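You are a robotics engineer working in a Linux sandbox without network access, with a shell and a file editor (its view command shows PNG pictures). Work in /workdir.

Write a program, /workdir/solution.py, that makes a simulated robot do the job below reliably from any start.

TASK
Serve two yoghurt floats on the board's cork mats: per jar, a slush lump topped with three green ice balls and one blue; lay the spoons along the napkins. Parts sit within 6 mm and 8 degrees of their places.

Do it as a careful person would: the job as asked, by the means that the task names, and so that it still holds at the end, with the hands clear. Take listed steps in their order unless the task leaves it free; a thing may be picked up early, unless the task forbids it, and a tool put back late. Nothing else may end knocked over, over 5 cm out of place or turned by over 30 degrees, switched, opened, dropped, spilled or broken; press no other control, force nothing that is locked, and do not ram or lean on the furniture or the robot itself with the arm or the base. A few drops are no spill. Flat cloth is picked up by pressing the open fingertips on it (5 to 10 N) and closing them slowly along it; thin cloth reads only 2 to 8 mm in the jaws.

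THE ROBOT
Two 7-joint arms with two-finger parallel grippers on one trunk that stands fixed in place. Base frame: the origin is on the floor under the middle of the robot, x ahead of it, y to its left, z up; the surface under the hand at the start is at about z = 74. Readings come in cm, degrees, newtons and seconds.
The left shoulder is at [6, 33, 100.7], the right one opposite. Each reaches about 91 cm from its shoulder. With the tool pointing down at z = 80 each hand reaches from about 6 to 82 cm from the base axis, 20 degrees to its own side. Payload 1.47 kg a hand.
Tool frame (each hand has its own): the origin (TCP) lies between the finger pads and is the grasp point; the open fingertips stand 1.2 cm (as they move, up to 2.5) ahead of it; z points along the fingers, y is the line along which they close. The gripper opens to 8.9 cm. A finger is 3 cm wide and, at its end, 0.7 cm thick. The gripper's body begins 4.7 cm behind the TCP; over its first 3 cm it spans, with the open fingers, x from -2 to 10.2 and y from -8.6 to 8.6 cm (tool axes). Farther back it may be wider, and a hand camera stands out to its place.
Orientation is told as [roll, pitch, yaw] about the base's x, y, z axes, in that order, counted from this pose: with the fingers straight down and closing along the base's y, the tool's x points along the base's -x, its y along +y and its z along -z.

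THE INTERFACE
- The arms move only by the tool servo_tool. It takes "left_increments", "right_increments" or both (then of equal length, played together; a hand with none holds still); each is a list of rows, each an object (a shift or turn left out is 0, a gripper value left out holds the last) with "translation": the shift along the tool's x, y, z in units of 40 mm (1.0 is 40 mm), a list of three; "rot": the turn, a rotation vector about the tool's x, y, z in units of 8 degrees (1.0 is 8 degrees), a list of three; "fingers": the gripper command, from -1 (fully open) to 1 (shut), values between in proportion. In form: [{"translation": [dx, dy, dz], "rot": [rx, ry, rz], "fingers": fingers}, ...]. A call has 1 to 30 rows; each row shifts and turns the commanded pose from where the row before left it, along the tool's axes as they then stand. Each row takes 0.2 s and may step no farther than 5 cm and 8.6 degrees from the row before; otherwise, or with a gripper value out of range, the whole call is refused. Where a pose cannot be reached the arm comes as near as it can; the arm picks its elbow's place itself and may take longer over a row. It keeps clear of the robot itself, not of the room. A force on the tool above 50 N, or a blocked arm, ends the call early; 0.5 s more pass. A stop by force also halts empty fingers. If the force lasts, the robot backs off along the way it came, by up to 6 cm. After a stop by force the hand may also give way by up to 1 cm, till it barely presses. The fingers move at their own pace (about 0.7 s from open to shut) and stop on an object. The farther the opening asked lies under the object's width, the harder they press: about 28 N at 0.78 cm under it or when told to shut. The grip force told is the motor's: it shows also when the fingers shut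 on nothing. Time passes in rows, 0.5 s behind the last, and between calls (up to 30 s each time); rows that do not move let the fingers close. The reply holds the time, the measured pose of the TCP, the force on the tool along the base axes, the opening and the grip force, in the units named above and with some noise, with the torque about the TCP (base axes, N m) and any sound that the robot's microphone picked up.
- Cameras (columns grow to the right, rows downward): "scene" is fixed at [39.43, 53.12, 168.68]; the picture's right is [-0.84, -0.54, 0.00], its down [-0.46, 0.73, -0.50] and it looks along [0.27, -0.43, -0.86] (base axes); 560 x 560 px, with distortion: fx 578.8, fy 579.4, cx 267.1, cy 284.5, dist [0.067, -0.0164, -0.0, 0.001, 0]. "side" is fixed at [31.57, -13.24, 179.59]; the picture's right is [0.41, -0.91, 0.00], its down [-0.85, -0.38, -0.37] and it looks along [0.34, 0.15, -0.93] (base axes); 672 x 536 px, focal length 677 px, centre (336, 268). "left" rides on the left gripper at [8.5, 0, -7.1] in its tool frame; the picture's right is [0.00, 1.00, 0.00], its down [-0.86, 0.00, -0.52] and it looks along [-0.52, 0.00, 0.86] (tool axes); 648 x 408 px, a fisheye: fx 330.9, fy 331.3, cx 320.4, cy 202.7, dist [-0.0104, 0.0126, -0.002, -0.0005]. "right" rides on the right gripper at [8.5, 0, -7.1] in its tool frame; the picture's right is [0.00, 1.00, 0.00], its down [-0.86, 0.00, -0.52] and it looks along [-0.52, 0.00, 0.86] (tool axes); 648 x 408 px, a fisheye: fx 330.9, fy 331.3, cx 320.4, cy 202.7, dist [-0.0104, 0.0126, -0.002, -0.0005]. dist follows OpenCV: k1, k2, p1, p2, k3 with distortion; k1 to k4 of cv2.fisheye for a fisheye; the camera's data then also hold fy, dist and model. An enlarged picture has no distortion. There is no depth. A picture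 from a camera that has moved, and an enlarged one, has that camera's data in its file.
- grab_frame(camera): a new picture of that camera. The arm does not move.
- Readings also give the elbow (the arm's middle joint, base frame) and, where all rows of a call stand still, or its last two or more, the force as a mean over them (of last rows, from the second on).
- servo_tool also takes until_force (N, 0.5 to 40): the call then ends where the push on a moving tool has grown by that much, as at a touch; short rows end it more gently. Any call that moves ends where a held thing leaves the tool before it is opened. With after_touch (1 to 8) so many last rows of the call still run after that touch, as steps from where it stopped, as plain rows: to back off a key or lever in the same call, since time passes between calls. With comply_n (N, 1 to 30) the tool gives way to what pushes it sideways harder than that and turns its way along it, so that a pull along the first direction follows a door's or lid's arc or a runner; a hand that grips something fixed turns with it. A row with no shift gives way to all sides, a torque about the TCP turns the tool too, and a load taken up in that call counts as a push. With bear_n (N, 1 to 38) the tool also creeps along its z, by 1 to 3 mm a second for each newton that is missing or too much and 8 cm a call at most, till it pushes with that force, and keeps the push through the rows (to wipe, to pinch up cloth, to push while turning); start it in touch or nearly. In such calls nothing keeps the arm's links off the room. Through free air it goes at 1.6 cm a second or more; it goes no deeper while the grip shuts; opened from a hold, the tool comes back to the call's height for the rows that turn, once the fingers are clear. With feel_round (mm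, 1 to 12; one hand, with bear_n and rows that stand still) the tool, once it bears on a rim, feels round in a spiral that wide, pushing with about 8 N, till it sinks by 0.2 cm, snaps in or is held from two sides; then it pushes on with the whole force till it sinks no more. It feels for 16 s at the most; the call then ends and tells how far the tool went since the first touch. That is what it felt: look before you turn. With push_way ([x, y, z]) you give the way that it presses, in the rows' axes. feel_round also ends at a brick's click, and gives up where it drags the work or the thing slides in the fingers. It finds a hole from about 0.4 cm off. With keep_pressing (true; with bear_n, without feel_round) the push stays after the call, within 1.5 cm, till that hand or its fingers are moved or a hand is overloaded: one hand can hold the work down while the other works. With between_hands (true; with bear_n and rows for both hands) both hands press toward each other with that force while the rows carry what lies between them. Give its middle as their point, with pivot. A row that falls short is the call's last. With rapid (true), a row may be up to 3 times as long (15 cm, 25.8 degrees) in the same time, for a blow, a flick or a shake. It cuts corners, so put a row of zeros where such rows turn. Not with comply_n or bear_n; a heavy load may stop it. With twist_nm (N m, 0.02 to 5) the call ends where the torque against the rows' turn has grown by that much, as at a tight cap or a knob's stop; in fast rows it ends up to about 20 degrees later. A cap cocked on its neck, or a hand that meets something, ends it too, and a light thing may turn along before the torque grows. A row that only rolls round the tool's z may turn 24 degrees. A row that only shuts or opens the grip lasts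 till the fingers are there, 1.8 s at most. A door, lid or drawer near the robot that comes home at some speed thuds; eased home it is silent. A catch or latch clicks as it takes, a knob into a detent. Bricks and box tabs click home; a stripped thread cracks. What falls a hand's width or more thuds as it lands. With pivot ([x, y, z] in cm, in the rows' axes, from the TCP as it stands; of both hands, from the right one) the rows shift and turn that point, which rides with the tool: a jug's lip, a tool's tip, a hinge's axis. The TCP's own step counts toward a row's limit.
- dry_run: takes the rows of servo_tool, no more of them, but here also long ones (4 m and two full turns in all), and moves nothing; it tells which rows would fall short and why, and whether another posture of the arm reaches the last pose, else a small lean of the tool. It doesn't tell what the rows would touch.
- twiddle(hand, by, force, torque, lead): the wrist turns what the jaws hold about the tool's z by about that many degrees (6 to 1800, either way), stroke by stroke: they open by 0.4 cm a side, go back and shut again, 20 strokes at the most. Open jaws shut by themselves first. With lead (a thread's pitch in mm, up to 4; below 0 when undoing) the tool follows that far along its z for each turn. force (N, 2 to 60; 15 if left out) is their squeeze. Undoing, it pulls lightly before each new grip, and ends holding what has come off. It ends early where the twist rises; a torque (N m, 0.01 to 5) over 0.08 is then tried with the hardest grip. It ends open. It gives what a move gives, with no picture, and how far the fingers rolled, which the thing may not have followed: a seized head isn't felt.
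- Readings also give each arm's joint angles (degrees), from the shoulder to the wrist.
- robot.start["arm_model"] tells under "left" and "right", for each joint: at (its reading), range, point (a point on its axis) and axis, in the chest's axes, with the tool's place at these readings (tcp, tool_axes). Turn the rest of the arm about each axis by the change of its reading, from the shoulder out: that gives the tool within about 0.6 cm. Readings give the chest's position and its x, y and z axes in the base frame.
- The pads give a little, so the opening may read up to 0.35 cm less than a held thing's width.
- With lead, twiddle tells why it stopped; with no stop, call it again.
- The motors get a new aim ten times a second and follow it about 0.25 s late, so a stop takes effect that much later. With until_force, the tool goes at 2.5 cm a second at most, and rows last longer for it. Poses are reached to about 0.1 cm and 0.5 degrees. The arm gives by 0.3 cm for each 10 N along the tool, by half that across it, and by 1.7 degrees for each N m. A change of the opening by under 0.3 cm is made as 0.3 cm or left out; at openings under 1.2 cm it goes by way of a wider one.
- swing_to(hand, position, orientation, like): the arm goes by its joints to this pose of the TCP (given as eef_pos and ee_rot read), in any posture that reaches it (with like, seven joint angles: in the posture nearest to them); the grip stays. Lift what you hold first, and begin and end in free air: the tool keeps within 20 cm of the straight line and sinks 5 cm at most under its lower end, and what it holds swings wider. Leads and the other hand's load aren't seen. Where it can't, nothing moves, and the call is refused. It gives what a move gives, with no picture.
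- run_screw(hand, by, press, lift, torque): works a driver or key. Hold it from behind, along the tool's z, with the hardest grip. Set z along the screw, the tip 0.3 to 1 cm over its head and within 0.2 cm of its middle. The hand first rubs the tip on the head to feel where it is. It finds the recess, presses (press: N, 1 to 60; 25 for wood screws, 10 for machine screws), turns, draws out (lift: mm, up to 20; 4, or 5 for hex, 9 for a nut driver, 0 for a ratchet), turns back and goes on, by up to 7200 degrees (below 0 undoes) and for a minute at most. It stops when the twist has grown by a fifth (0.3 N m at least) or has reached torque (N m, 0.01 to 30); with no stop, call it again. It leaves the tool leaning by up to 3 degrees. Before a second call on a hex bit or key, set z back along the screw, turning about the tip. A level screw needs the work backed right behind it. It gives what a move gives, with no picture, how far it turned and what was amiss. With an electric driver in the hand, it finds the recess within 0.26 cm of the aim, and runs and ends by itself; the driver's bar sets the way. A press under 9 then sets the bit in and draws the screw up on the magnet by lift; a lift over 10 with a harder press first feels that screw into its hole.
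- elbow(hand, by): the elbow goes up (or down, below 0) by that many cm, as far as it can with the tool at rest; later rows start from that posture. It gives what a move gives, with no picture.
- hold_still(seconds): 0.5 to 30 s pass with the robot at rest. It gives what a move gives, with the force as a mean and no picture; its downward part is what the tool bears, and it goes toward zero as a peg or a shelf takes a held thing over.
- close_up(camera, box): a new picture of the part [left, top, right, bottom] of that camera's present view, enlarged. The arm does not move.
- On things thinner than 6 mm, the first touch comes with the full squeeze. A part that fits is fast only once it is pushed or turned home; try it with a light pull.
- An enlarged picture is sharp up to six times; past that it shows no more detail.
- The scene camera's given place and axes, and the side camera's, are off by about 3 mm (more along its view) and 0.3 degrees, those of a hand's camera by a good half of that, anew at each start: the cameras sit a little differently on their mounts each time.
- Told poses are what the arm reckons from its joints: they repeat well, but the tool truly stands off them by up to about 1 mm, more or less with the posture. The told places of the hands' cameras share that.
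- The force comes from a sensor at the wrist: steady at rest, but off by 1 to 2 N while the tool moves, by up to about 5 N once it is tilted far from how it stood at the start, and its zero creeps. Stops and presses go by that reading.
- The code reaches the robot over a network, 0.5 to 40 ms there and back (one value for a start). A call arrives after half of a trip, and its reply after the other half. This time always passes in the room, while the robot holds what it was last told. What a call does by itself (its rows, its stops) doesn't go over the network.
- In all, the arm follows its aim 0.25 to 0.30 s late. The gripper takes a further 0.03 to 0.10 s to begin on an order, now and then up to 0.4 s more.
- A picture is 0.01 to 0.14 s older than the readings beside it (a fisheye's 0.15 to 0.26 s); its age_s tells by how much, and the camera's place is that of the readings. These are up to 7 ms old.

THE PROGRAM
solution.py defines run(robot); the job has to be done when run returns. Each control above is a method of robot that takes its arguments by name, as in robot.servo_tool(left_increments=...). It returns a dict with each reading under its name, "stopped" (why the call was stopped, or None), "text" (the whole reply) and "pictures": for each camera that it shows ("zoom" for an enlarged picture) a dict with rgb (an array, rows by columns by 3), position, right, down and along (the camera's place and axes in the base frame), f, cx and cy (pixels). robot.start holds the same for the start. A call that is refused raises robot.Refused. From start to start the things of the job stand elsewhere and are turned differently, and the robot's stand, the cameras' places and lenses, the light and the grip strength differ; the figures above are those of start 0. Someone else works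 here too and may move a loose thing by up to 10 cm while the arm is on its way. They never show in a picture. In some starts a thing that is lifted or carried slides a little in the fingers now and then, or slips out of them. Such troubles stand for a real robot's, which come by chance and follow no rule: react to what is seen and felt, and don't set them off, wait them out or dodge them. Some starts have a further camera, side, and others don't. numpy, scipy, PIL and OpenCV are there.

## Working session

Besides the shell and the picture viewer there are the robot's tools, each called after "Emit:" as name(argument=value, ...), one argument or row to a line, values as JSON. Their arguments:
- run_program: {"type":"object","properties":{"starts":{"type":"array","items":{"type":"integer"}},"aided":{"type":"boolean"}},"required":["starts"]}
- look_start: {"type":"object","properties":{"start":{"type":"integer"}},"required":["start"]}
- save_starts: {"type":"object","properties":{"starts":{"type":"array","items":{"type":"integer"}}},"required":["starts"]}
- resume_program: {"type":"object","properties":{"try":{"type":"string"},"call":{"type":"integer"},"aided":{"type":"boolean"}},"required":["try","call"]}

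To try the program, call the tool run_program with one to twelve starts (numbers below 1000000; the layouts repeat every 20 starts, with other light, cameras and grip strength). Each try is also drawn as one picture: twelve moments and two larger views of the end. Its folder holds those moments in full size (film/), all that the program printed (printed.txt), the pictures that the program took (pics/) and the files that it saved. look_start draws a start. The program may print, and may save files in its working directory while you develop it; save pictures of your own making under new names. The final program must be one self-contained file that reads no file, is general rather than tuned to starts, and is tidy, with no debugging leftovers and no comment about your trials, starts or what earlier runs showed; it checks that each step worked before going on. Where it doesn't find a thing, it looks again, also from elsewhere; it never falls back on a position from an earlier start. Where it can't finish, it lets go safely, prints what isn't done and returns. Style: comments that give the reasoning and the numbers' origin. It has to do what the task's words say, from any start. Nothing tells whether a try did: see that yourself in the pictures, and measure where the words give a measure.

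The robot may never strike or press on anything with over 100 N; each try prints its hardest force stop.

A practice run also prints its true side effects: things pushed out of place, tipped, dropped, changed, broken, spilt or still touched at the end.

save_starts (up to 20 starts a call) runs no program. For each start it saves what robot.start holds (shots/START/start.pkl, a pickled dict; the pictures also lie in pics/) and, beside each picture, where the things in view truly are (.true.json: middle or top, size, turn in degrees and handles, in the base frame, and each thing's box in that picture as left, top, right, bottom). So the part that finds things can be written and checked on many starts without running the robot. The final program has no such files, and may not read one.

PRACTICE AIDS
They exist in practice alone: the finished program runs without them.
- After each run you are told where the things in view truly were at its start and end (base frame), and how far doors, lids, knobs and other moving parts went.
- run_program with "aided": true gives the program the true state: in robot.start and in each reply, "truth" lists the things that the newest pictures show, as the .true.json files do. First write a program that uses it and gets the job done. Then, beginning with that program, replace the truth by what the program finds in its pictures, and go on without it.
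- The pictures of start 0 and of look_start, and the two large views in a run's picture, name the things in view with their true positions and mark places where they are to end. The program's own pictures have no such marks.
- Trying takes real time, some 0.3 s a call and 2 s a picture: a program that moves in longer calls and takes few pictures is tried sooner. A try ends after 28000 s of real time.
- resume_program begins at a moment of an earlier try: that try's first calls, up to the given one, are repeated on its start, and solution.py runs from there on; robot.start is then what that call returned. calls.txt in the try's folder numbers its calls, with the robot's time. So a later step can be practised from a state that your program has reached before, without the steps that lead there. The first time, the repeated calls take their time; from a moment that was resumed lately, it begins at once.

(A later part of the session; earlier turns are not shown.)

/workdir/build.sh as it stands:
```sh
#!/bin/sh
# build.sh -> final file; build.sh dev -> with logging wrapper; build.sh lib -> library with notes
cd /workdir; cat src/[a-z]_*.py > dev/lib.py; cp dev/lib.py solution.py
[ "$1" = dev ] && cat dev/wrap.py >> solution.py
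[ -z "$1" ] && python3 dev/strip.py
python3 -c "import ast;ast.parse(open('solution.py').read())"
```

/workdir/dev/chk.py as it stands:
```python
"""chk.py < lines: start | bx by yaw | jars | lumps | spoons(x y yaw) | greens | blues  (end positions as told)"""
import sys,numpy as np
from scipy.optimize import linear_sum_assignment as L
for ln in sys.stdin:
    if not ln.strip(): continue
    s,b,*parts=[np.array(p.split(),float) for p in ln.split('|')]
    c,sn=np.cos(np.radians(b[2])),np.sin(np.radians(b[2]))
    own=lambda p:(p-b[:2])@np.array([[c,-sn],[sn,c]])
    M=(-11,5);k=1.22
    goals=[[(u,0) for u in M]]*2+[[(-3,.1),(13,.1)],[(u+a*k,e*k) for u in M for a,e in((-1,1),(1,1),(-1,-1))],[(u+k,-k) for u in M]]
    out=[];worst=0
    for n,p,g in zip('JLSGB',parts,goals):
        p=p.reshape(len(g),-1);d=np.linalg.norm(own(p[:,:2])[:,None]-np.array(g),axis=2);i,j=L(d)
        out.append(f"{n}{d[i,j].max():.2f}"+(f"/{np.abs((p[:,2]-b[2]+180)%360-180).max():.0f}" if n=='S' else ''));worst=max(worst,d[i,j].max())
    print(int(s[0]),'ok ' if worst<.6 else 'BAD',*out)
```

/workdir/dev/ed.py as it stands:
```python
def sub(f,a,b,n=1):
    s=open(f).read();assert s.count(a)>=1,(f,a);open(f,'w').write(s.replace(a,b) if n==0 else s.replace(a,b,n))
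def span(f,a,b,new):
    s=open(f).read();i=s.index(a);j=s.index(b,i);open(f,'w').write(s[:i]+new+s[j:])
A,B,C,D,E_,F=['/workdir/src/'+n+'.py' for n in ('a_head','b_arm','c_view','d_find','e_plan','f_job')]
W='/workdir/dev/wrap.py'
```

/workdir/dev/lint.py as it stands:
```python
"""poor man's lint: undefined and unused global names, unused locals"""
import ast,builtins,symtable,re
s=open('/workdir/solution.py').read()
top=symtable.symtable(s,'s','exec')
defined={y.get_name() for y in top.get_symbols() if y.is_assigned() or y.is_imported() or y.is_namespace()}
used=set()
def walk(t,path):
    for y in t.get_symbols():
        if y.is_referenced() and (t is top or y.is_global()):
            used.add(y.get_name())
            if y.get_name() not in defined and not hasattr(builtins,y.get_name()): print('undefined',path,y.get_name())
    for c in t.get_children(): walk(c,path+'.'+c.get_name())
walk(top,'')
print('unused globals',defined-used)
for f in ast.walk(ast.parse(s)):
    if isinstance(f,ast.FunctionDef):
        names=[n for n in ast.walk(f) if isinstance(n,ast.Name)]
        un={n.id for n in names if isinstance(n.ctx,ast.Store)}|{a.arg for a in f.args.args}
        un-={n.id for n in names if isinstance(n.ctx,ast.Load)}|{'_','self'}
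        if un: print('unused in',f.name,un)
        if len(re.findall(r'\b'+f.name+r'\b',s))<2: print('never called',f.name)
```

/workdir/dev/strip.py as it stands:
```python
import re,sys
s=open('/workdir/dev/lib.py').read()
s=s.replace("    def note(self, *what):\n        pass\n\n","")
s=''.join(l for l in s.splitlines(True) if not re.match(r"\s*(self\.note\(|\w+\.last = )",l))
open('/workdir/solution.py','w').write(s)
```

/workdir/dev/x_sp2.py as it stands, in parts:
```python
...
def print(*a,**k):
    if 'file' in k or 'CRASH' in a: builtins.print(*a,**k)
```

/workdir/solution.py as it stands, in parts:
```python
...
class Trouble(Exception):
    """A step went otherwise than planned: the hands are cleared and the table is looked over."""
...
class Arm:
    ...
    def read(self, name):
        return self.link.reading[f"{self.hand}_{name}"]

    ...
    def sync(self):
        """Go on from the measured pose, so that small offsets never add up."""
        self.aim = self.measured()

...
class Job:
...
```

```bash
cd /workdir; for r in 088_start4100 088_start4107; do echo $r; cut -c1-200 runs/$r/notes.txt | grep -v "release\|down True\|^    \(~\|\^\)" | tail -62; done; tail -8 runs/088_start4100/calls.txt | cut -c1-300
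```

```text
088_start4100
[0 t0] clear 8.87 8.87 
   swing left [ 32.  48. 100.   0.   0.   0.] [12.1, -43.4, -32.4, 141.9, -22.2, 77.4, -7.7]
   swing right [ 32. -48. 100.  -0.   0.   0.] [12.8, -43.2, -33.2, 141.7, -22.5, 77.6, -7.6]
[8 t41] survey [72.72  3.36 75.72 95.39] [2, 2, 6, 2, 2]
[9 t61] lump [58.33 32.95 75.75  0.01] 0.0 12.4
[9 t61] hold left -40.0 40.0
[11 t78] took [58.33 32.95 75.75  0.01] [1.02 0.   2.03] 4.79 6.8
[11 t99] SABOTAGED {'centre': [39.5, -14.0, 76.4], 'yaw': -145.0, 'tilt': 84}
   swing left [ 32.  48. 100.   0.   0.   0.] [-132.7, 68.3, 131.1, 138.2, -44.9, 97.1, 16.4]
[12 t114] lump [ 39.51 -13.98  76.53 121.66] 90.0 [12.7  4. ]
[12 t114]    TRUE {'centre': [39.5, -14.0, 76.4], 'yaw': -145.0, 'tilt': 84}
[12 t114] hold right 0.0 40.0
[14 t132] took [ 39.51 -13.98  76.53 121.66] [0.04 0.   1.76] 4.76 6.2
   swing right [ 32. -48. 100.   0.   0.   0.] [-102.0, 55.3, 116.8, 122.8, 132.8, -89.8, -150.8]
Traceback (most recent call last):
  File "solution.py", line 2294, in run
    DevJob(robot).run()
  File "solution.py", line 2335, in run
    self.look_at_lump(lump); self.note("   TRUE", self.truth_of(lump.place))
  File "solution.py", line 1991, in look_at_lump
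    self.make_ready(arm)
  File "solution.py", line 1776, in make_ready
    self.park(other)
  File "solution.py", line 1770, in park
    arm.swing_home()
  File "solution.py", line 2290, in swing
    print("   swing", self.hand, self.aim, self.read("joint angles"), file=NOTES); _swing(self)
                                                                                   ~~~~~~^^^^^^
  File "solution.py", line 337, in swing_home
    self.link.reading = self.link.robot.swing_to(
                        ~~~~~~~~~~~~~~~~~~~~~~~~^
Refused: it found no way there; nothing moved
088_start4107
[0 t0] clear 8.89 8.89 
   swing right [ 32. -48. 100.  -0.   0.   0.] [8.9, -42.0, -30.2, 142.1, -20.4, 76.6, -9.6]
[8 t39] survey [ 58.06  10.02  75.72 269.98] [2, 2, 6, 2, 2]
[9 t59] lump [52.06 43.96 75.75  0.02] 0.0 14.9
[9 t59] hold left -40.0 40.0
[11 t78] took [52.06 43.96 75.75  0.02] [1.02 0.   2.04] 4.76 7.6
[11 t97] SABOTAGED {'centre': [33.6, -7.6, 76.5], 'yaw': -150.0, 'tilt': 90}
   swing left [ 32.  48. 100.   0.   0.   0.] [-148.0, 55.7, 135.7, 140.6, -35.2, 86.1, 5.8]
[12 t112] lump [ 33.68  -7.62  76.48 120.76] 90.0 [22.9  3.6]
[12 t112]    TRUE {'centre': [33.6, -7.6, 76.5], 'yaw': -150.0, 'tilt': 90}
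[12 t112] hold right 0.0 40.0
[14 t131] took [ 33.68  -7.62  76.48 120.76] [0.01 0.   1.81] 4.8 7.8
   swing right [ 32. -48. 100.   0.   0.   0.] [-101.9, 53.7, 115.5, 121.9, 133.7, -89.2, -152.2]
[15 t168] lump [39.96  2.   75.3   0.  ] 0.0 13.6
[15 t168]    TRUE {'centre': [40.0, 2.1, 75.3], 'yaw': 94.0, 'tilt': 0}
[16 t179] lump [39.94  2.01 75.3  -0.01] 0.0 13.2
[16 t184] hold right -40.0 40.0
[18 t202] took [39.94  2.01 75.3  -0.01] [1.07 0.   2.  ] 4.72 7.5
[18 t221] SABOTAGED {'centre': [33.4, 25.6, 76.4], 'yaw': 158.0, 'tilt': 96}
[19 t233] lump [33.41 25.49 76.5  66.42] 90.0 [64.3 23.8]
[19 t233]    TRUE {'centre': [33.4, 25.6, 76.4], 'yaw': 158.0, 'tilt': 96}
[19 t233] hold left 40.0 0.0
[21 t252] took [33.41 25.49 76.5  66.42] [-0.03  0.    1.81] 4.8 8.7
   servo: stopped in row 15 (left hand): the held thing left the tool; the commanded pose is now the measured one [] 257.2
TROUBLE the lump is not in the fingers
[21 t257] clear 4.41 8.85 
[29 t288] survey [ 58.05  10.03  75.73 269.98] [2, 2, 6, 2, 2]
[30 t306] lump [53.48 36.05 75.75  0.02] 0.0 15.5
[30 t306] hold left -40.0 40.0
[32 t323] took [53.48 36.05 75.75  0.02] [1.02 0.   2.01] 4.72 6.2
[32 t338] SABOTAGED {'centre': [34.9, 41.7, 75.3], 'yaw': 30.0, 'tilt': 0}
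TROUBLE the lump is not where it was
[33 t350] clear 8.89 8.85 
[41 t380] survey [ 58.07  10.03  75.72 269.95] [2, 2, 6, 2, 2]
   swing right [ 32. -48. 100.   0.   0.   0.] [7.7, -41.3, -29.5, 142.1, -19.4, 76.0, -10.7]
[42 t400] lump [34.98 41.72 75.3  -0.  ] 0.0 13.8
[42 t400] hold left -40.0 40.0
TROUBLE the lump is not in the fingers
[44 t419] clear 4.49 8.85 
[52 t452] survey [ 58.06  10.03  75.72 269.99] [2, 2, 6, 2, 2]
[53 t469] lump [37.62 32.78 75.3  -0.  ] 0.0 14.2
[53 t469] hold left -40.0 40.0
[55 t487] took [37.62 32.78 75.3  -0.  ] [1.03 0.   1.98] 4.76 5.8
[55 t503] SABOTAGED {'centre': [36.4, 20.7, 76.4], 'yaw': -8.0, 'tilt': 96}
   swing left [ 32.  48. 100.   0.   0.   0.] [-151.9, 51.8, 137.7, 140.7, -32.2, 83.6, 2.5]
[56 t518] lump [36.45 20.77 76.53 74.98] 90.0 [21.2  4.6]
[56 t518]    TRUE {'centre': [36.4, 20.7, 76.4], 'yaw': -8.0, 'tilt': 96}
[56 t518] hold left -16.0 40.0
[58 t535] took [36.45 20.77 76.53 74.98] [-0.05  0.    1.65] 4.72 7.7
[59 t569] lump [31.21 -4.35 75.3   0.  ] 0.0 14.4
[59 t569]    TRUE {'centre': [31.2, -4.3, 75.3], 'yaw': 150.0, 'tilt': 0}
[59 t569] clear 8.89 8.85 
77 138.6 s servo_tool
78 139.7 s servo_tool
79 140.7 s hold_still
80 143.6 s servo_tool
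81 145.0 s servo_tool
82 146.3 s servo_tool
83 148.3 s servo_tool
84 152.5 s servo_tool
```

```bash
cd /workdir; ./build.sh lib; cat >> solution.py <<'EOF'

def run(robot):
    job = Job(robot); arm = job.arms[1]
    print(arm.read("joint angles"), job.arms[0].read("eef_pos"), arm.read("eef_pos"))
    like=[-45.0, -37.0, 14.0, 143.0, 8.0, 73.0, -38.0]
    for pos, ori in [([32,-48,100],180)]*3+[([32,-48,108],180),([40,-48,104],180),([45,-40,110],180)]:
        try:
            r = robot.swing_to(hand="right", position=pos, orientation=[0,0,ori], like=like)
            print("ok", pos, r["right_joint angles"], r["time_s"]); break
        except robot.Refused as e:
            print("refused", pos, e)
EOF
```

```text
(no output)
```

Emit:
resume_program(
  try="088_start4100",
  call=84,
)

```text
start 4100: the program ran to its end; ended at 158 s after 3 calls; force stops 0; side effects: none; picture: runs/089_start4100/film.png
truly, at the start (base frame, cm): serving board middle [72.7, 3.4, 74.9], turned 95.0 degrees; glass jar middle [70.4, 43.0, 78.6], turned -114.0 degrees; slush lump middle [56.8, 40.8, 75.7], turned -79.0 degrees; float spoon middle [76.9, -18.6, 76.1], turned -97.0 degrees; green ice ball middle [54.2, 3.0, 75.2], turned 37.0 degrees; green ice ball middle [52.5, -37.7, 75.2], turned 174.0 degrees; green ice ball middle [57.3, -3.5, 75.2], turned 18.0 degrees; blue ice ball middle [52.1, -6.5, 75.2], turned -139.0 degrees; glass jar middle [55.7, 18.6, 78.6], turned -150.0 degrees; slush lump middle [58.3, 33.0, 75.7], turned -79.0 degrees; float spoon middle [76.2, -23.8, 76.1], turned -97.0 degrees; green ice ball middle [59.5, 7.4, 75.2], turned 148.0 degrees; green ice ball middle [59.8, -10.2, 75.2], turned 175.0 degrees; green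 ice ball middle [66.6, -39.6, 75.2], turned -160.0 degrees; blue ice ball middle [40.4, -5.1, 75.2], turned -157.0 degrees; slush dish middle [57.6, 36.9, 74.4], turned -79.0 degrees
truly, at the end (base frame, cm): serving board middle [72.7, 3.4, 74.9], turned 95.0 degrees; glass jar middle [70.4, 43.0, 78.6], turned -114.0 degrees; slush lump middle [56.8, 40.8, 75.7], turned -79.0 degrees; float spoon middle [76.9, -18.6, 76.1], turned -97.0 degrees; green ice ball middle [54.2, 3.0, 75.2], turned 37.0 degrees; green ice ball middle [52.5, -37.7, 75.2], turned 174.0 degrees; green ice ball middle [57.3, -3.5, 75.2], turned 18.0 degrees; blue ice ball middle [52.1, -6.5, 75.2], turned -139.0 degrees; glass jar middle [55.7, 18.6, 78.6], turned -150.0 degrees; slush lump middle [40.2, 1.7, 75.3], turned 162.0 degrees; float spoon middle [76.2, -23.8, 76.1], turned -97.0 degrees; green ice ball middle [59.5, 7.4, 75.2], turned 148.0 degrees; green ice ball middle [59.8, -10.2, 75.2], turned 175.0 degrees; green ice ball middle [66.6, -39.6, 75.2], turned -160.0 degrees; blue ice ball middle [40.4, -5.1, 75.2], turned -157.0 degrees; slush dish middle [57.6, 36.9, 74.4], turned -79.0 degrees
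[-102.0, 55.3, 116.8, 122.8, 132.8, -89.8, -150.8] [31.99, 48.03, 99.98] [32.0, -48.02, 99.94]
refused [32, -48, 100] it found no way there; nothing moved
refused [32, -48, 100] it found no way there; nothing moved
ok [32, -48, 100] [-45.2, -36.1, 12.1, 142.7, 7.6, 72.9, -37.4] 157.9
```

```bash
cd /workdir; python3 - <<'EOF'
import sys; sys.path.insert(0,'dev')
from ed import *
sub(B,'''        self.link.reading = self.link.robot.swing_to(
            hand=self.hand, position=self.home[:3].tolist(), orientation=[0.0, 0.0, 180.0],
            like=[-45.0, -37.0, 14.0, 143.0, 8.0, 73.0, -38.0])
        self.aim = None
        self.sync()
''','''        for _ in range(8):        # from a flipped wrist, not every search finds a way
            with contextlib.suppress(self.link.robot.Refused):
                self.link.reading = self.link.robot.swing_to(
                    hand=self.hand, position=self.home[:3].tolist(), orientation=[0.0, 0.0, 180.0],
                    like=[-45.0, -37.0, 14.0, 143.0, 8.0, 73.0, -38.0])
                self.aim = None
                self.sync()
                return
        raise Trouble(f"the {self.hand} arm finds no way home")
''')
EOF
./build.sh; python3 dev/lint.py; awk 'length>100' solution.py; cp -r src src_090; ./build.sh dev
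```

```text
unused globals {'run'}
unused in jar {'view'}
unused in spoon {'view'}
unused in board {'view'}
unused in rest {'view'}
unused in card {'view'}
unused in outline {'view'}
```

Emit:
run_program(
  starts=[4200,4201,4202,4203,4204,4205,4206,4207,4208,4209],
)

```text
start 4200: the program ran to its end; ended at 1145 s after 745 calls; force stops 0; side effects: none; picture: runs/090_start4200/film.png
truly, at the start (base frame, cm): serving board middle [72.7, 3.4, 74.9], turned 95.0 degrees; glass jar middle [70.4, 43.0, 78.6], turned -114.0 degrees; slush lump middle [56.8, 40.8, 75.7], turned -79.0 degrees; float spoon middle [76.9, -18.6, 76.1], turned -97.0 degrees; green ice ball middle [54.2, 3.0, 75.2], turned 37.0 degrees; green ice ball middle [52.5, -37.7, 75.2], turned 174.0 degrees; green ice ball middle [57.3, -3.5, 75.2], turned 18.0 degrees; blue ice ball middle [52.1, -6.5, 75.2], turned -139.0 degrees; glass jar middle [55.7, 18.6, 78.6], turned -150.0 degrees; slush lump middle [58.3, 33.0, 75.7], turned -79.0 degrees; float spoon middle [76.2, -23.8, 76.1], turned -97.0 degrees; green ice ball middle [59.5, 7.4, 75.2], turned 148.0 degrees; green ice ball middle [59.8, -10.2, 75.2], turned 175.0 degrees; green ice ball middle [66.6, -39.6, 75.2], turned -160.0 degrees; blue ice ball middle [40.4, -5.1, 75.2], turned -157.0 degrees; ice ball mould middle [60.5, -24.0, 74.4], turned -90.0 degrees
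truly, at the end (base frame, cm): serving board middle [72.7, 3.4, 74.9], turned 95.0 degrees; glass jar middle [72.3, 8.3, 79.8], turned -144.0 degrees; slush lump middle [73.6, -7.5, 79.9], turned -89.0 degrees; float spoon middle [71.4, 16.4, 76.2], turned 95.0 degrees; green ice ball middle [70.9, 6.9, 82.4], turned 51.0 degrees; green ice ball middle [72.4, -6.4, 82.4], turned -170.0 degrees; green ice ball middle [72.5, -9.1, 82.4], turned -6.0 degrees; blue ice ball middle [74.8, -6.3, 82.4], turned -154.0 degrees; glass jar middle [73.7, -7.5, 79.8], turned -180.0 degrees; slush lump middle [72.1, 8.3, 79.9], turned -84.0 degrees; float spoon middle [72.8, 0.5, 76.2], turned 96.0 degrees; green ice ball middle [70.7, 9.4, 82.4], turned 151.0 degrees; green ice ball middle [73.6, 7.0, 82.4], turned -154.0 degrees; green ice ball middle [75.1, -9.0, 82.4], turned -150.0 degrees; blue ice ball middle [73.2, 9.5, 82.4], turned -126.0 degrees; slush dish middle [57.6, 36.9, 74.4], turned -79.0 degrees
Both floats are served.

start 4201: the program ran to its end; ended at 1157 s after 749 calls; force stops 0; side effects: none; picture: runs/090_start4201/film.png
truly, at the start (base frame, cm): serving board middle [55.6, 6.2, 74.9], turned -85.0 degrees; glass jar middle [70.2, 34.4, 78.6], turned 3.0 degrees; slush lump middle [52.7, 38.7, 75.7], turned -94.0 degrees; float spoon middle [80.7, -15.7, 76.1], turned -92.0 degrees; green ice ball middle [64.8, -33.3, 75.2], turned -31.0 degrees; green ice ball middle [71.1, -4.5, 75.2], turned -13.0 degrees; green ice ball middle [67.4, -25.3, 75.2], turned 138.0 degrees; blue ice ball middle [42.5, -10.8, 75.2], turned 172.0 degrees; glass jar middle [72.3, 20.5, 78.6], turned 60.0 degrees; slush lump middle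 [52.1, 30.7, 75.7], turned -94.0 degrees; float spoon middle [80.5, -20.9, 76.1], turned -92.0 degrees; green ice ball middle [70.4, 4.5, 75.2], turned -37.0 degrees; green ice ball middle [69.7, -11.7, 75.2], turned 26.0 degrees; green ice ball middle [70.1, -16.8, 75.2], turned -82.0 degrees; blue ice ball middle [77.5, -35.0, 75.2], turned -4.0 degrees; slush dish middle [52.4, 34.7, 74.4], turned -94.0 degrees
truly, at the end (base frame, cm): serving board middle [55.6, 6.2, 74.9], turned -85.0 degrees; glass jar middle [54.6, 17.1, 79.8], turned -13.0 degrees; slush lump middle [54.6, 17.2, 79.9], turned -132.0 degrees; float spoon middle [55.5, 9.2, 76.2], turned -85.0 degrees; green ice ball middle [55.8, 18.7, 82.4], turned 12.0 degrees; green ice ball middle [54.7, 2.6, 82.4], turned -11.0 degrees; green ice ball middle [56.1, 16.0, 82.4], turned 180.0 degrees; blue ice ball middle [53.6, 15.9, 82.4], turned -173.0 degrees; glass jar middle [56.1, 1.3, 79.8], turned 45.0 degrees; slush lump middle [56.1, 1.2, 79.9], turned -118.0 degrees; float spoon middle [56.8, -6.8, 76.2], turned -84.0 degrees; green ice ball middle [53.2, 18.5, 82.4], turned -19.0 degrees; green ice ball middle [57.4, 2.8, 82.4], turned -7.0 degrees; green ice ball middle [57.7, 0.2, 82.4], turned -76.0 degrees; blue ice ball middle [55.2, 0.0, 82.4], turned 26.0 degrees; slush dish middle [52.4, 34.7, 74.4], turned -94.0 degrees
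Looking again: the spoon is not in the fingers.
Both floats are served.

start 4202: the program ran to its end; ended at 1074 s after 700 calls; force stops 0; side effects: none; picture: runs/090_start4202/film.png
truly, at the start (base frame, cm): serving board middle [65.3, 1.7, 74.9], turned -178.0 degrees; glass jar middle [61.3, 22.7, 78.6], turned -52.0 degrees; slush lump middle [37.6, 32.0, 75.7], turned -77.0 degrees; float spoon middle [75.5, -23.3, 76.1], turned -91.0 degrees; green ice ball middle [77.5, -10.4, 75.2], turned 55.0 degrees; green ice ball middle [69.7, -9.8, 75.2], turned 2.0 degrees; green ice ball middle [45.1, -33.2, 75.2], turned 90.0 degrees; blue ice ball middle [44.3, -4.3, 75.2], turned 120.0 degrees; glass jar middle [74.4, 24.4, 78.6], turned -44.0 degrees; slush lump middle [39.4, 24.3, 75.7], turned -77.0 degrees; float spoon middle [75.3, -28.5, 76.1], turned -91.0 degrees; green ice ball middle [46.1, -8.8, 75.2], turned -169.0 degrees; green ice ball middle [39.4, 10.9, 75.2], turned 152.0 degrees; green ice ball middle [41.2, -19.3, 75.2], turned -64.0 degrees; blue ice ball middle [62.8, -11.1, 75.2], turned 61.0 degrees; slush dish middle [38.5, 28.1, 74.4], turned -77.0 degrees
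truly, at the end (base frame, cm): serving board middle [65.3, 1.7, 74.9], turned -178.0 degrees; glass jar middle [76.3, 2.1, 79.8], turned -67.0 degrees; slush lump middle [60.2, 1.5, 79.9], turned -92.0 degrees; float spoon middle [68.3, 1.6, 76.2], turned -178.0 degrees; green ice ball middle [61.5, 2.9, 82.4], turned 77.0 degrees; green ice ball middle [59.0, 0.1, 82.4], turned -19.0 degrees; green ice ball middle [61.5, 0.4, 82.4], turned 119.0 degrees; blue ice ball middle [75.1, 3.2, 82.4], turned 134.0 degrees; glass jar middle [60.3, 1.6, 79.8], turned -75.0 degrees; slush lump middle [76.5, 2.1, 79.9], turned -35.0 degrees; float spoon middle [52.3, 1.3, 76.2], turned -178.0 degrees; green ice ball middle [77.7, 3.5, 82.4], turned -127.0 degrees; green ice ball middle [77.7, 0.8, 82.4], turned 154.0 degrees; green ice ball middle [75.1, 0.7, 82.4], turned -43.0 degrees; blue ice ball middle [59.1, 2.6, 82.4], turned 75.0 degrees; slush dish middle [38.5, 28.2, 74.4], turned -77.0 degrees
Both floats are served.

start 4203: the program ran to its end; ended at 963 s after 632 calls; force stops 0; side effects: none; picture: runs/090_start4203/film.png
truly, at the start (base frame, cm): serving board middle [59.9, 4.4, 74.9], turned -92.0 degrees; glass jar middle [60.1, 30.2, 78.6], turned -101.0 degrees; slush lump middle [43.6, 30.6, 75.7], turned -95.0 degrees; float spoon middle [73.1, -20.2, 76.1], turned -104.0 degrees; green ice ball middle [41.2, -13.8, 75.2], turned -170.0 degrees; green ice ball middle [34.8, -18.8, 75.2], turned -136.0 degrees; green ice ball middle [83.4, -5.8, 75.2], turned 91.0 degrees; blue ice ball middle [40.3, -36.3, 75.2], turned 58.0 degrees; glass jar middle [76.8, 26.3, 78.6], turned -22.0 degrees; slush lump middle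 [42.9, 22.7, 75.7], turned -95.0 degrees; float spoon middle [71.8, -25.3, 76.1], turned -104.0 degrees; green ice ball middle [70.5, -4.4, 75.2], turned -51.0 degrees; green ice ball middle [42.2, 7.1, 75.2], turned 115.0 degrees; green ice ball middle [73.2, 14.6, 75.2], turned -105.0 degrees; blue ice ball middle [75.6, -7.7, 75.2], turned -71.0 degrees; slush dish middle [43.2, 26.7, 74.4], turned -95.0 degrees
truly, at the end (base frame, cm): serving board middle [59.9, 4.4, 74.9], turned -92.0 degrees; glass jar middle [60.1, 15.4, 79.8], turned -118.0 degrees; slush lump middle [59.8, -0.6, 79.9], turned -124.0 degrees; float spoon middle [60.0, 7.4, 76.2], turned -92.0 degrees; green ice ball middle [58.9, 16.7, 82.4], turned -125.0 degrees; green ice ball middle [61.5, 16.6, 82.4], turned -89.0 degrees; green ice ball middle [58.3, 0.9, 82.4], turned 116.0 degrees; blue ice ball middle [58.7, 14.1, 82.4], turned 104.0 degrees; glass jar middle [59.7, -0.6, 79.8], turned -52.0 degrees; slush lump middle [60.1, 15.6, 79.9], turned -65.0 degrees; float spoon middle [59.5, -8.6, 76.2], turned -92.0 degrees; green ice ball middle [61.1, -1.9, 82.4], turned -10.0 degrees; green ice ball middle [61.4, 14.0, 82.4], turned 125.0 degrees; green ice ball middle [61.1, 0.7, 82.4], turned -120.0 degrees; blue ice ball middle [58.5, -1.7, 82.4], turned -57.0 degrees; slush dish middle [43.2, 26.7, 74.4], turned -95.0 degrees
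Both floats are served.

start 4204: the program ran to its end; ended at 957 s after 664 calls; force stops 0; side effects: none; picture: runs/090_start4204/film.png
truly, at the start (base frame, cm): serving board middle [62.7, -0.4, 74.9], turned -3.0 degrees; glass jar middle [83.6, 37.1, 78.6], turned -130.0 degrees; slush lump middle [66.5, 35.9, 75.7], turned -98.0 degrees; float spoon middle [75.3, -20.5, 76.1], turned -87.0 degrees; green ice ball middle [54.3, -11.9, 75.2], turned 166.0 degrees; green ice ball middle [78.0, -11.7, 75.2], turned 133.0 degrees; green ice ball middle [55.8, -41.9, 75.2], turned 132.0 degrees; blue ice ball middle [47.7, -31.1, 75.2], turned 34.0 degrees; glass jar middle [78.9, 17.9, 78.6], turned -110.0 degrees; slush lump middle [65.4, 28.0, 75.7], turned -98.0 degrees; float spoon middle [75.6, -25.7, 76.1], turned -87.0 degrees; green ice ball middle [43.6, -22.3, 75.2], turned -130.0 degrees; green ice ball middle [40.4, -11.9, 75.2], turned -21.0 degrees; green ice ball middle [83.5, -33.4, 75.2], turned -52.0 degrees; blue ice ball middle [49.3, -25.2, 75.2], turned 14.0 degrees; ice ball mould middle [60.5, -24.0, 74.4], turned -90.0 degrees
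truly, at the end (base frame, cm): serving board middle [62.7, -0.4, 74.9], turned -3.0 degrees; glass jar middle [67.7, -0.6, 79.8], turned -160.0 degrees; slush lump middle [51.7, 0.2, 79.9], turned -164.0 degrees; float spoon middle [75.7, -0.9, 76.2], turned -2.0 degrees; green ice ball middle [50.6, 1.4, 82.4], turned 179.0 degrees; green ice ball middle [66.2, -1.8, 82.4], turned -168.0 degrees; green ice ball middle [66.5, 0.6, 82.4], turned 179.0 degrees; blue ice ball middle [52.8, -1.1, 82.4], turned 64.0 degrees; glass jar middle [51.8, 0.1, 79.8], turned -124.0 degrees; slush lump middle [67.7, -0.5, 79.9], turned -132.0 degrees; float spoon middle [59.8, -0.2, 76.2], turned -3.0 degrees; green ice ball middle [53.0, 1.3, 82.4], turned -100.0 degrees; green ice ball middle [50.3, -1.1, 82.4], turned -22.0 degrees; green ice ball middle [69.0, 0.7, 82.4], turned -24.0 degrees; blue ice ball middle [68.7, -1.7, 82.4], turned 29.0 degrees
Both floats are served.

start 4205: the program ran to its end; ended at 945 s after 645 calls; force stops 0; side effects: none; picture: runs/090_start4205/film.png
truly, at the start (base frame, cm): serving board middle [58.0, 5.0, 74.9], turned -90.0 degrees; glass jar middle [76.2, 30.7, 78.6], turned 118.0 degrees; slush lump middle [51.0, 37.1, 75.7], turned -96.0 degrees; float spoon middle [73.9, -23.3, 76.1], turned -95.0 degrees; green ice ball middle [70.8, 2.6, 75.2], turned 158.0 degrees; green ice ball middle [78.9, -33.7, 75.2], turned 3.0 degrees; green ice ball middle [45.5, -1.5, 75.2], turned -21.0 degrees; blue ice ball middle [58.3, -38.3, 75.2], turned -29.0 degrees; glass jar middle [45.3, 9.3, 78.6], turned -179.0 degrees; slush lump middle [50.3, 29.2, 75.7], turned -96.0 degrees; float spoon middle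 [73.5, -28.4, 76.1], turned -95.0 degrees; green ice ball middle [42.6, -30.6, 75.2], turned -173.0 degrees; green ice ball middle [36.1, -21.4, 75.2], turned 99.0 degrees; green ice ball middle [42.1, -11.4, 75.2], turned -114.0 degrees; blue ice ball middle [35.7, -27.1, 75.2], turned -95.0 degrees; slush dish middle [50.7, 33.1, 74.4], turned -96.0 degrees
truly, at the end (base frame, cm): serving board middle [58.0, 5.0, 74.9], turned -90.0 degrees; glass jar middle [58.0, -0.1, 79.8], turned 88.0 degrees; slush lump middle [57.9, 16.0, 79.9], turned -134.0 degrees; float spoon middle [58.1, 8.1, 76.2], turned -90.0 degrees; green ice ball middle [59.3, -1.4, 82.4], turned 155.0 degrees; green ice ball middle [56.8, 1.4, 82.4], turned 106.0 degrees; green ice ball middle [59.3, 14.7, 82.4], turned 7.0 degrees; blue ice ball middle [56.9, -1.2, 82.4], turned 0.0 degrees; glass jar middle [58.0, 16.0, 79.8], turned -164.0 degrees; slush lump middle [58.0, 0.0, 79.9], turned -129.0 degrees; float spoon middle [58.1, -8.0, 76.2], turned -90.0 degrees; green ice ball middle [59.3, 1.1, 82.4], turned -143.0 degrees; green ice ball middle [59.3, 17.4, 82.4], turned 143.0 degrees; green ice ball middle [56.7, 17.4, 82.4], turned -80.0 degrees; blue ice ball middle [56.8, 14.9, 82.4], turned -50.0 degrees; slush dish middle [50.7, 33.1, 74.4], turned -96.0 degrees
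Both floats are served.

start 4206: the program ran to its end; ended at 938 s after 621 calls; force stops 0; side effects: none; picture: runs/090_start4206/film.png
truly, at the start (base frame, cm): serving board middle [43.5, 2.9, 74.9], turned 10.0 degrees; glass jar middle [57.3, 42.0, 78.6], turned -148.0 degrees; slush lump middle [58.8, 28.7, 75.7], turned -54.0 degrees; float spoon middle [70.8, -23.1, 76.1], turned -81.0 degrees; green ice ball middle [66.9, -8.2, 75.2], turned -153.0 degrees; green ice ball middle [51.1, -11.8, 75.2], turned 31.0 degrees; green ice ball middle [33.7, -27.9, 75.2], turned -101.0 degrees; blue ice ball middle [48.9, -42.2, 75.2], turned 130.0 degrees; glass jar middle [75.9, 15.7, 78.6], turned 85.0 degrees; slush lump middle [63.5, 22.2, 75.7], turned -54.0 degrees; float spoon middle [71.7, -28.2, 76.1], turned -81.0 degrees; green ice ball middle [44.5, -21.5, 75.2], turned -67.0 degrees; green ice ball middle [51.4, -31.1, 75.7], turned -2.0 degrees; green ice ball middle [73.7, -14.5, 75.2], turned -89.0 degrees; blue ice ball middle [61.1, -46.7, 75.2], turned -144.0 degrees; ice ball mould middle [53.7, -28.8, 74.4], turned -86.0 degrees
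truly, at the end (base frame, cm): serving board middle [43.5, 2.9, 74.9], turned 10.0 degrees; glass jar middle [32.8, 1.1, 79.8], turned 152.0 degrees; slush lump middle [48.6, 3.8, 79.9], turned -117.0 degrees; float spoon middle [56.3, 5.4, 76.2], turned 10.0 degrees; green ice ball middle [46.8, 4.7, 82.4], turned -124.0 degrees; green ice ball middle [31.1, 2.2, 82.4], turned 30.0 degrees; green ice ball middle [33.6, 2.4, 82.4], turned -93.0 degrees; blue ice ball middle [49.8, 3.0, 82.4], turned -170.0 degrees; glass jar middle [48.5, 3.7, 79.8], turned 71.0 degrees; slush lump middle [32.9, 1.0, 79.9], turned -87.0 degrees; float spoon middle [40.5, 2.5, 76.2], turned 10.0 degrees; green ice ball middle [31.8, -0.3, 82.4], turned -37.0 degrees; green ice ball middle [47.5, 2.3, 82.4], turned 44.0 degrees; green ice ball middle [49.3, 5.3, 82.4], turned -56.0 degrees; blue ice ball middle [34.2, 0.1, 82.4], turned -84.0 degrees; ice ball mould middle [53.7, -28.8, 74.4], turned -86.0 degrees
Both floats are served.

start 4207: the program ran to its end; ended at 941 s after 622 calls; force stops 0; side effects: none; picture: runs/090_start4207/film.png
truly, at the start (base frame, cm): serving board middle [58.0, 10.0, 74.9], turned -90.0 degrees; glass jar middle [75.1, 45.6, 78.6], turned 17.0 degrees; slush lump middle [52.0, 44.0, 75.7], turned -80.0 degrees; float spoon middle [73.7, -20.1, 76.1], turned -98.0 degrees; green ice ball middle [47.2, -3.9, 75.2], turned -84.0 degrees; green ice ball middle [47.2, 19.7, 75.2], turned 46.0 degrees; green ice ball middle [42.7, -33.6, 75.2], turned -124.0 degrees; blue ice ball middle [44.6, -11.0, 75.2], turned -85.0 degrees; glass jar middle [72.2, 11.3, 78.6], turned -56.0 degrees; slush lump middle [53.4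, 36.1, 75.7], turned -80.0 degrees; float spoon middle [73.0, -25.2, 76.1], turned -98.0 degrees; green ice ball middle [76.0, 2.3, 75.2], turned -157.0 degrees; green ice ball middle [44.6, -28.4, 75.2], turned 172.0 degrees; green ice ball middle [63.9, -34.3, 75.2], turned -8.0 degrees; blue ice ball middle [70.5, -1.0, 75.2], turned 173.0 degrees; ice ball mould middle [55.5, -19.0, 74.4], turned -90.0 degrees
truly, at the end (base frame, cm): serving board middle [58.0, 10.0, 74.9], turned -90.0 degrees; glass jar middle [58.0, 5.2, 79.8], turned -28.0 degrees; slush lump middle [58.1, 21.1, 79.9], turned -134.0 degrees; float spoon middle [58.1, -3.0, 76.2], turned -90.0 degrees; green ice ball middle [59.4, 22.3, 82.4], turned -85.0 degrees; green ice ball middle [59.5, 19.8, 82.4], turned 55.0 degrees; green ice ball middle [59.5, 3.9, 82.4], turned -94.0 degrees; blue ice ball middle [56.9, 19.9, 82.4], turned -55.0 degrees; glass jar middle [58.1, 21.1, 79.8], turned -56.0 degrees; slush lump middle [58.0, 5.2, 79.9], turned -98.0 degrees; float spoon middle [58.1, 13.0, 76.2], turned -90.0 degrees; green ice ball middle [56.6, 6.4, 82.4], turned -158.0 degrees; green ice ball middle [59.1, 6.5, 82.4], turned 168.0 degrees; green ice ball middle [56.7, 22.5, 82.4], turned 40.0 degrees; blue ice ball middle [56.8, 3.9, 82.4], turned 173.0 degrees; slush dish middle [52.7, 40.0, 74.4], turned -80.0 degrees
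Both floats are served.

start 4208: the program ran to its end; ended at 1284 s after 857 calls; force stops 0; side effects: none; picture: runs/090_start4208/film.png
truly, at the start (base frame, cm): serving board middle [58.0, -5.0, 74.9], turned -90.0 degrees; glass jar middle [69.2, 38.9, 78.6], turned -95.0 degrees; slush lump middle [55.0, 31.1, 75.7], turned -117.0 degrees; float spoon middle [70.1, -30.6, 76.1], turned -86.0 degrees; green ice ball middle [72.7, -43.7, 75.2], turned 72.0 degrees; green ice ball middle [34.9, -34.6, 75.2], turned -172.0 degrees; green ice ball middle [37.7, -3.8, 75.2], turned 130.0 degrees; blue ice ball middle [77.3, -8.9, 75.2], turned 167.0 degrees; glass jar middle [72.9, 11.5, 78.6], turned 125.0 degrees; slush lump middle [51.4, 23.9, 75.7], turned -117.0 degrees; float spoon middle [70.5, -35.7, 76.1], turned -86.0 degrees; green ice ball middle [45.3, -9.9, 75.2], turned -115.0 degrees; green ice ball middle [42.5, -34.1, 75.2], turned 149.0 degrees; green ice ball middle [43.9, -26.4, 75.2], turned 55.0 degrees; blue ice ball middle [73.2, -15.2, 75.2], turned 142.0 degrees; ice ball mould middle [55.5, -34.0, 74.4], turned -90.0 degrees
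truly, at the end (base frame, cm): serving board middle [58.0, -5.0, 74.9], turned -90.0 degrees; glass jar middle [58.0, 5.9, 79.8], turned -126.0 degrees; slush lump middle [58.0, 6.0, 79.9], turned -164.0 degrees; float spoon middle [58.1, -1.9, 76.2], turned -89.0 degrees; green ice ball middle [59.3, -11.1, 82.4], turned 102.0 degrees; green ice ball middle [56.8, -8.5, 82.4], turned -157.0 degrees; green ice ball middle [56.7, 7.1, 82.4], turned -93.0 degrees; blue ice ball middle [57.0, -11.0, 82.4], turned -178.0 degrees; glass jar middle [58.1, -10.0, 79.8], turned 111.0 degrees; slush lump middle [57.9, -9.8, 79.9], turned -140.0 degrees; float spoon middle [58.2, -17.9, 76.2], turned -90.0 degrees; green ice ball middle [59.3, 4.7, 82.4], turned 135.0 degrees; green ice ball middle [59.2, 7.2, 82.4], turned -43.0 degrees; green ice ball middle [59.3, -8.7, 82.4], turned 73.0 degrees; blue ice ball middle [56.9, 4.7, 82.4], turned 157.0 degrees; ice ball mould middle [55.5, -34.0, 74.4], turned -90.0 degrees
Looking again: the jar is not where it was.
Both floats are served.

start 4209: the program ran to its end; ended at 1344 s after 863 calls; force stops 0; side effects: none; picture: runs/090_start4209/film.png
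truly, at the start (base frame, cm): serving board middle [61.5, -1.6, 74.9], turned -97.0 degrees; glass jar middle [82.7, 17.2, 78.6], turned 86.0 degrees; slush lump middle [56.2, 30.4, 75.7], turned -125.0 degrees; float spoon middle [71.4, -26.4, 76.1], turned -87.0 degrees; green ice ball middle [39.4, -9.7, 75.2], turned -155.0 degrees; green ice ball middle [50.0, -44.8, 75.2], turned -50.0 degrees; green ice ball middle [31.0, -21.4, 75.2], turned 159.0 degrees; blue ice ball middle [49.7, 7.0, 75.2], turned -97.0 degrees; glass jar middle [84.1, 31.7, 78.6], turned 138.0 degrees; slush lump middle [51.7, 23.9, 75.7], turned -125.0 degrees; float spoon middle [71.6, -31.6, 76.1], turned -87.0 degrees; green ice ball middle [44.7, -18.5, 75.2], turned -91.0 degrees; green ice ball middle [76.0, -19.0, 75.2], turned 168.0 degrees; green ice ball middle [59.7, -43.2, 75.2], turned -35.0 degrees; blue ice ball middle [45.7, -34.8, 75.2], turned -89.0 degrees; slush dish middle [53.9, 27.1, 74.4], turned -125.0 degrees
truly, at the end (base frame, cm): serving board middle [61.5, -1.6, 74.9], turned -97.0 degrees; glass jar middle [62.8, 9.3, 79.8], turned -4.0 degrees; slush lump middle [62.7, 9.4, 79.9], turned -172.0 degrees; float spoon middle [61.9, 1.5, 76.2], turned -96.0 degrees; green ice ball middle [61.7, 10.7, 82.4], turned -121.0 degrees; green ice ball middle [62.6, -5.2, 82.4], turned -14.0 degrees; green ice ball middle [64.3, 10.4, 82.4], turned -156.0 degrees; blue ice ball middle [61.6, 8.3, 82.4], turned -97.0 degrees; glass jar middle [61.1, -6.5, 79.8], turned 109.0 degrees; slush lump middle [61.2, -6.5, 79.9], turned -114.0 degrees; float spoon middle [60.2, -14.5, 76.2], turned -97.0 degrees; green ice ball middle [64.1, 8.0, 82.4], turned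 -62.0 degrees; green ice ball middle [59.9, -5.1, 82.4], turned -180.0 degrees; green ice ball middle [62.2, -7.9, 82.4], turned -6.0 degrees; blue ice ball middle [59.7, -7.4, 82.4], turned -59.0 degrees; slush dish middle [53.9, 27.1, 74.4], turned -125.0 degrees
Looking again: the jar is not where it was.
Looking again: the jar is not where it was.
Looking again: the jar is not where it was.
Looking again: the jar is not where it was.
Looking again: the spoon is not in the fingers.
Both floats are served.
```

```bash
cd /workdir; python3 dev/chk.py <<'EOF'
4200|72.7 3.4 95|72.3 8.3 73.7 -7.5|73.6 -7.5 72.1 8.3|71.4 16.4 95 72.8 0.5 96|70.9 6.9 72.4 -6.4 72.5 -9.1 70.7 9.4 73.6 7.0 75.1 -9.0|74.8 -6.3 73.2 9.5
4201|55.6 6.2 -85|54.6 17.1 56.1 1.3|54.6 17.2 56.1 1.2|55.5 9.2 -85 56.8 -6.8 -84|55.8 18.7 54.7 2.6 56.1 16.0 53.2 18.5 57.4 2.8 57.7 0.2|53.6 15.9 55.2 0.0
4202|65.3 1.7 -178|76.3 2.1 60.3 1.6|60.2 1.5 76.5 2.1|68.3 1.6 -178 52.3 1.3 -178|61.5 2.9 59.0 0.1 61.5 0.4 77.7 3.5 77.7 0.8 75.1 0.7|75.1 3.2 59.1 2.6
4203|59.9 4.4 -92|60.1 15.4 59.7 -0.6|59.8 -0.6 60.1 15.6|60.0 7.4 -92 59.5 -8.6 -92|58.9 16.7 61.5 16.6 58.3 0.9 61.1 -1.9 61.4 14.0 61.1 0.7|58.7 14.1 58.5 -1.7
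4204|62.7 -0.4 -3|67.7 -0.6 51.8 0.1|51.7 0.2 67.7 -0.5|75.7 -0.9 -2 59.8 -0.2 -3|50.6 1.4 66.2 -1.8 66.5 0.6 53.0 1.3 50.3 -1.1 69.0 0.7|52.8 -1.1 68.7 -1.7
4205|58.0 5.0 -90|58.0 -0.1 58.0 16.0|57.9 16.0 58.0 0.0|58.1 8.1 -90 58.1 -8.0 -90|59.3 -1.4 56.8 1.4 59.3 14.7 59.3 1.1 59.3 17.4 56.7 17.4|56.9 -1.2 56.8 14.9
4206|43.5 2.9 10|32.8 1.1 48.5 3.7|48.6 3.8 32.9 1.0|56.3 5.4 10 40.5 2.5 10|46.8 4.7 31.1 2.2 33.6 2.4 31.8 -0.3 47.5 2.3 49.3 5.3|49.8 3.0 34.2 0.1
4207|58.0 10.0 -90|58.0 5.2 58.1 21.1|58.1 21.1 58.0 5.2|58.1 -3.0 -90 58.1 13.0 -90|59.4 22.3 59.5 19.8 59.5 3.9 56.6 6.4 59.1 6.5 56.7 22.5|56.9 19.9 56.8 3.9
4208|58.0 -5.0 -90|58.0 5.9 58.1 -10.0|58.0 6.0 57.9 -9.8|58.1 -1.9 -89 58.2 -17.9 -90|59.3 -11.1 56.8 -8.5 56.7 7.1 59.3 4.7 59.2 7.2 59.3 -8.7|57.0 -11.0 56.9 4.7
4209|61.5 -1.6 -97|62.8 9.3 61.1 -6.5|62.7 9.4 61.2 -6.5|61.9 1.5 -96 60.2 -14.5 -97|61.7 10.7 62.6 -5.2 64.3 10.4 64.1 8.0 59.9 -5.1 62.2 -7.9|61.6 8.3 59.7 -7.4
EOF
for s in 4208 4209; do echo $s; grep -v "rim\|release\|aim \[" runs/090_start$s/notes.txt | cut -c1-170 | head -34; done
```

```text
4200 ok  J0.09 L0.18 S0.12/1 G0.35 B0.27
4201 ok  J0.10 L0.07 S0.07/1 G0.36 B0.29
4202 ok  J0.07 L0.21 S0.15/0 G0.28 B0.12
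4203 ok  J0.18 L0.28 S0.10/0 G0.34 B0.34
4204 ok  J0.11 L0.16 S0.11/1 G0.21 B0.29
4205 ok  J0.10 L0.10 S0.10/0 G0.20 B0.12
4206 ok  J0.17 L0.23 S0.14/0 G0.27 B0.22
4207 ok  J0.20 L0.20 S0.00/0 G0.30 B0.17
4208 ok  J0.10 L0.22 S0.14/1 G0.28 B0.31
4209 ok  J0.22 L0.32 S0.19/1 G0.46 B0.28
4208
[0 t0] clear 8.87 8.87 
   swing right [ 32. -48. 100.  -0.   0.   0.] [5.9, -40.9, -28.2, 142.3, -18.6, 75.7, -11.5]
[8 t37] survey [ 57.99  -5.04  75.69 269.97] [2, 2, 6, 2, 2]
[8 t37] plan jar 1 left [69.27 38.87 78.6   0.  ] 0.0 0.0 0.0 -0.0
[9 t57] board [ 0.03 -0.03  0.01  0.03] 0.93 1.0
[11 t76] took [69.27 38.83 78.6   0.  ] [-0.01  0.    1.18] 7.89 21.7
[12 t90] board [-0.07  0.03  0.01  0.05] 0.74 0.53
[12 t101] down True [-0.03 -0.02  0.   -0.2   0.1   0.1 ]
[13 t108] board [-0.04  0.04  0.01  0.06] 0.92 0.55
[13 t108] check jar 1 [   0.02   -0.08   -0.   -270.06] 0.0
[13 t108] plan jar 2 left [72.92 11.48 78.6   0.  ] 8.0 345.0 8.0 -0.45
[14 t113] board [ 0.01  0.02  0.01 -0.12] 0.99 0.77
TROUBLE the jar is not where it was
[16 t123] clear 8.87 8.87 
[24 t154] survey [ 57.97  -5.05  75.69 270.01] [2, 2, 6, 2, 2]
[25 t171] board [ 0.05  0.01  0.01 -0.02] 0.91 0.83
[25 t171] check jar 1 [  -0.02   -0.07   -0.   -270.  ] 0.0
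[26 t175] stock off []
[26 t175] plan jar 2 left [76.36  2.58 78.6   0.  ] 16.0 330.0 16.0 -2.29
[27 t181] board [-0.01  0.03  0.01  0.03] 0.97 0.83
[29 t199] took [76.3   2.67 78.6   0.  ] [-0.04  0.    1.44] 7.72 21.8
[30 t212] board [-0.04  0.02  0.01 -0.04] 1.0 0.41
[30 t222] down True [ 0.05  0.01 -0.02 -0.2   0.1   0.2 ]
[31 t230] board [-0.    0.01  0.01 -0.03] 1.0 0.57
[31 t230] check jar 2 [   0.05   -0.01   -0.03 -270.  ] 0.0
[31 t230] plan lump in jar 1 left [55.07 31.08 75.75  0.05] 0.0 15.0 0.0 -0.01
[33 t245] took [55.07 31.02 75.75  0.01] [0.07 0.   2.77] 4.83 5.9
[34 t252] inhand [0.07 0.   2.77] 0.06 0.87
[35 t264] stock [-0.05 -0.04] off 0.07 []
[35 t264] plan lump in jar 2 left [51.38 23.87 75.75  0.05] 0.0 345.0 0.0 -0.0
[37 t278] took [51.4  23.91 75.75  0.03] [0.04 0.   2.76] 4.76 5.3
[38 t286] inhand [0.04 0.   2.76] 0.04 0.77
[39 t298] stock [-0.67  0.31] off 0.74 []
[39 t312] stroke True [-39.56   0.     0.  ] [ 0.65 -0.3   0.  ] 0.03
4209
[0 t0] clear 8.89 8.89 
   swing right [ 32. -48. 100.  -0.   0.   0.] [9.2, -41.7, -30.5, 141.8, -20.5, 76.6, -9.6]
[8 t38] survey [ 61.57  -1.5   75.72 263.3 ] [2, 2, 6, 2, 2]
[8 t38] plan jar 1 left [84.22 31.8  78.6   0.  ] 24.0 0.0 24.0 -4.0
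[9 t58] board [ 0.04 -0.03  0.01  0.34] 0.92 1.0
TROUBLE the jar is not where it was
[10 t64] clear 8.89 8.89 
[18 t94] survey [ 61.57  -1.49  75.71 263.35] [2, 2, 6, 2, 2]
[18 t94] plan jar 1 left [84.54 30.17 78.6   0.  ] 24.0 0.0 24.0 -4.0
[19 t111] board [ 0.06 -0.04  0.01  0.27] 0.92 1.0
TROUBLE the jar is not where it was
[20 t116] clear 8.89 8.89 
[28 t149] survey [ 61.53  -1.53  75.71 263.37] [1, 2, 6, 2, 2]
[28 t149] plan jar 1 left [78.79 17.38 78.6   0.  ] 16.0 0.0 16.0 -0.76
   swing right [ 32. -48. 100.   0.   0.   0.] [-0.9, -39.0, -23.4, 142.5, -14.7, 74.4, -15.5]
[29 t166] board [ 0.1  -0.01  0.    0.24] 0.93 0.95
TROUBLE the jar is not where it was
[30 t170] clear 8.89 8.89 
[38 t203] survey [ 61.58  -1.5   75.75 263.45] [2, 2, 6, 2, 2]
[38 t203] plan jar 1 left [58.26 30.92 78.6   0.  ] 8.0 345.0 8.0 2.8
[39 t220] board [0.   0.03 0.   0.2 ] 0.93 1.0
TROUBLE the jar is not where it was
[40 t225] clear 8.89 8.89 
[48 t257] survey [ 61.55  -1.5   75.72 263.29] [2, 2, 6, 2, 2]
[48 t257] plan jar 1 left [82.76 17.27 78.6   0.  ] 24.0 15.0 24.0 -0.38
[49 t274] board [ 0.07 -0.05  0.01  0.32] 0.93 1.0
[51 t291] took [82.7  17.22 78.6   0.  ] [-0.08  0.    1.75] 7.7 27.6
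[52 t305] board [ 0.01 -0.05  0.    0.1 ] 0.99 0.4
[52 t312] down True [-0.03  0.03 -0.04  0.2   0.4  -0.3 ]
[53 t320] board [ 0.01 -0.04  0.    0.16] 1.0 0.21
[53 t320] check jar 1 [   0.01    0.01   -0.03 -263.76] 0.0
[53 t320] plan jar 2 left [88.99 27.98 78.6   0.  ] 32.0 0.0 32.0 -7.6
[54 t331] board [-0.09  0.07  0.   -0.11] 0.99 0.83
[56 t351] took [88.9  27.97 78.6   0.  ] [-0.04  0.    1.86] 7.7 28.5
```

```bash
cd /workdir/dev; python3 lumpsheet.py <<'EOF'
090_start4200 73.6 -7.5 72.1 8.3
090_start4201 54.6 17.2 56.1 1.2
090_start4202 60.2 1.5 76.5 2.1
090_start4203 59.8 -0.6 60.1 15.6
090_start4204 51.7 0.2 67.7 -0.5
090_start4205 57.9 16.0 58.0 0.0
090_start4206 48.6 3.8 32.9 1.0
090_start4207 58.1 21.1 58.0 5.2
090_start4208 58.0 6.0 57.9 -9.8
090_start4209 62.7 9.4 61.2 -6.5
EOF
```

```text
(no output)
```

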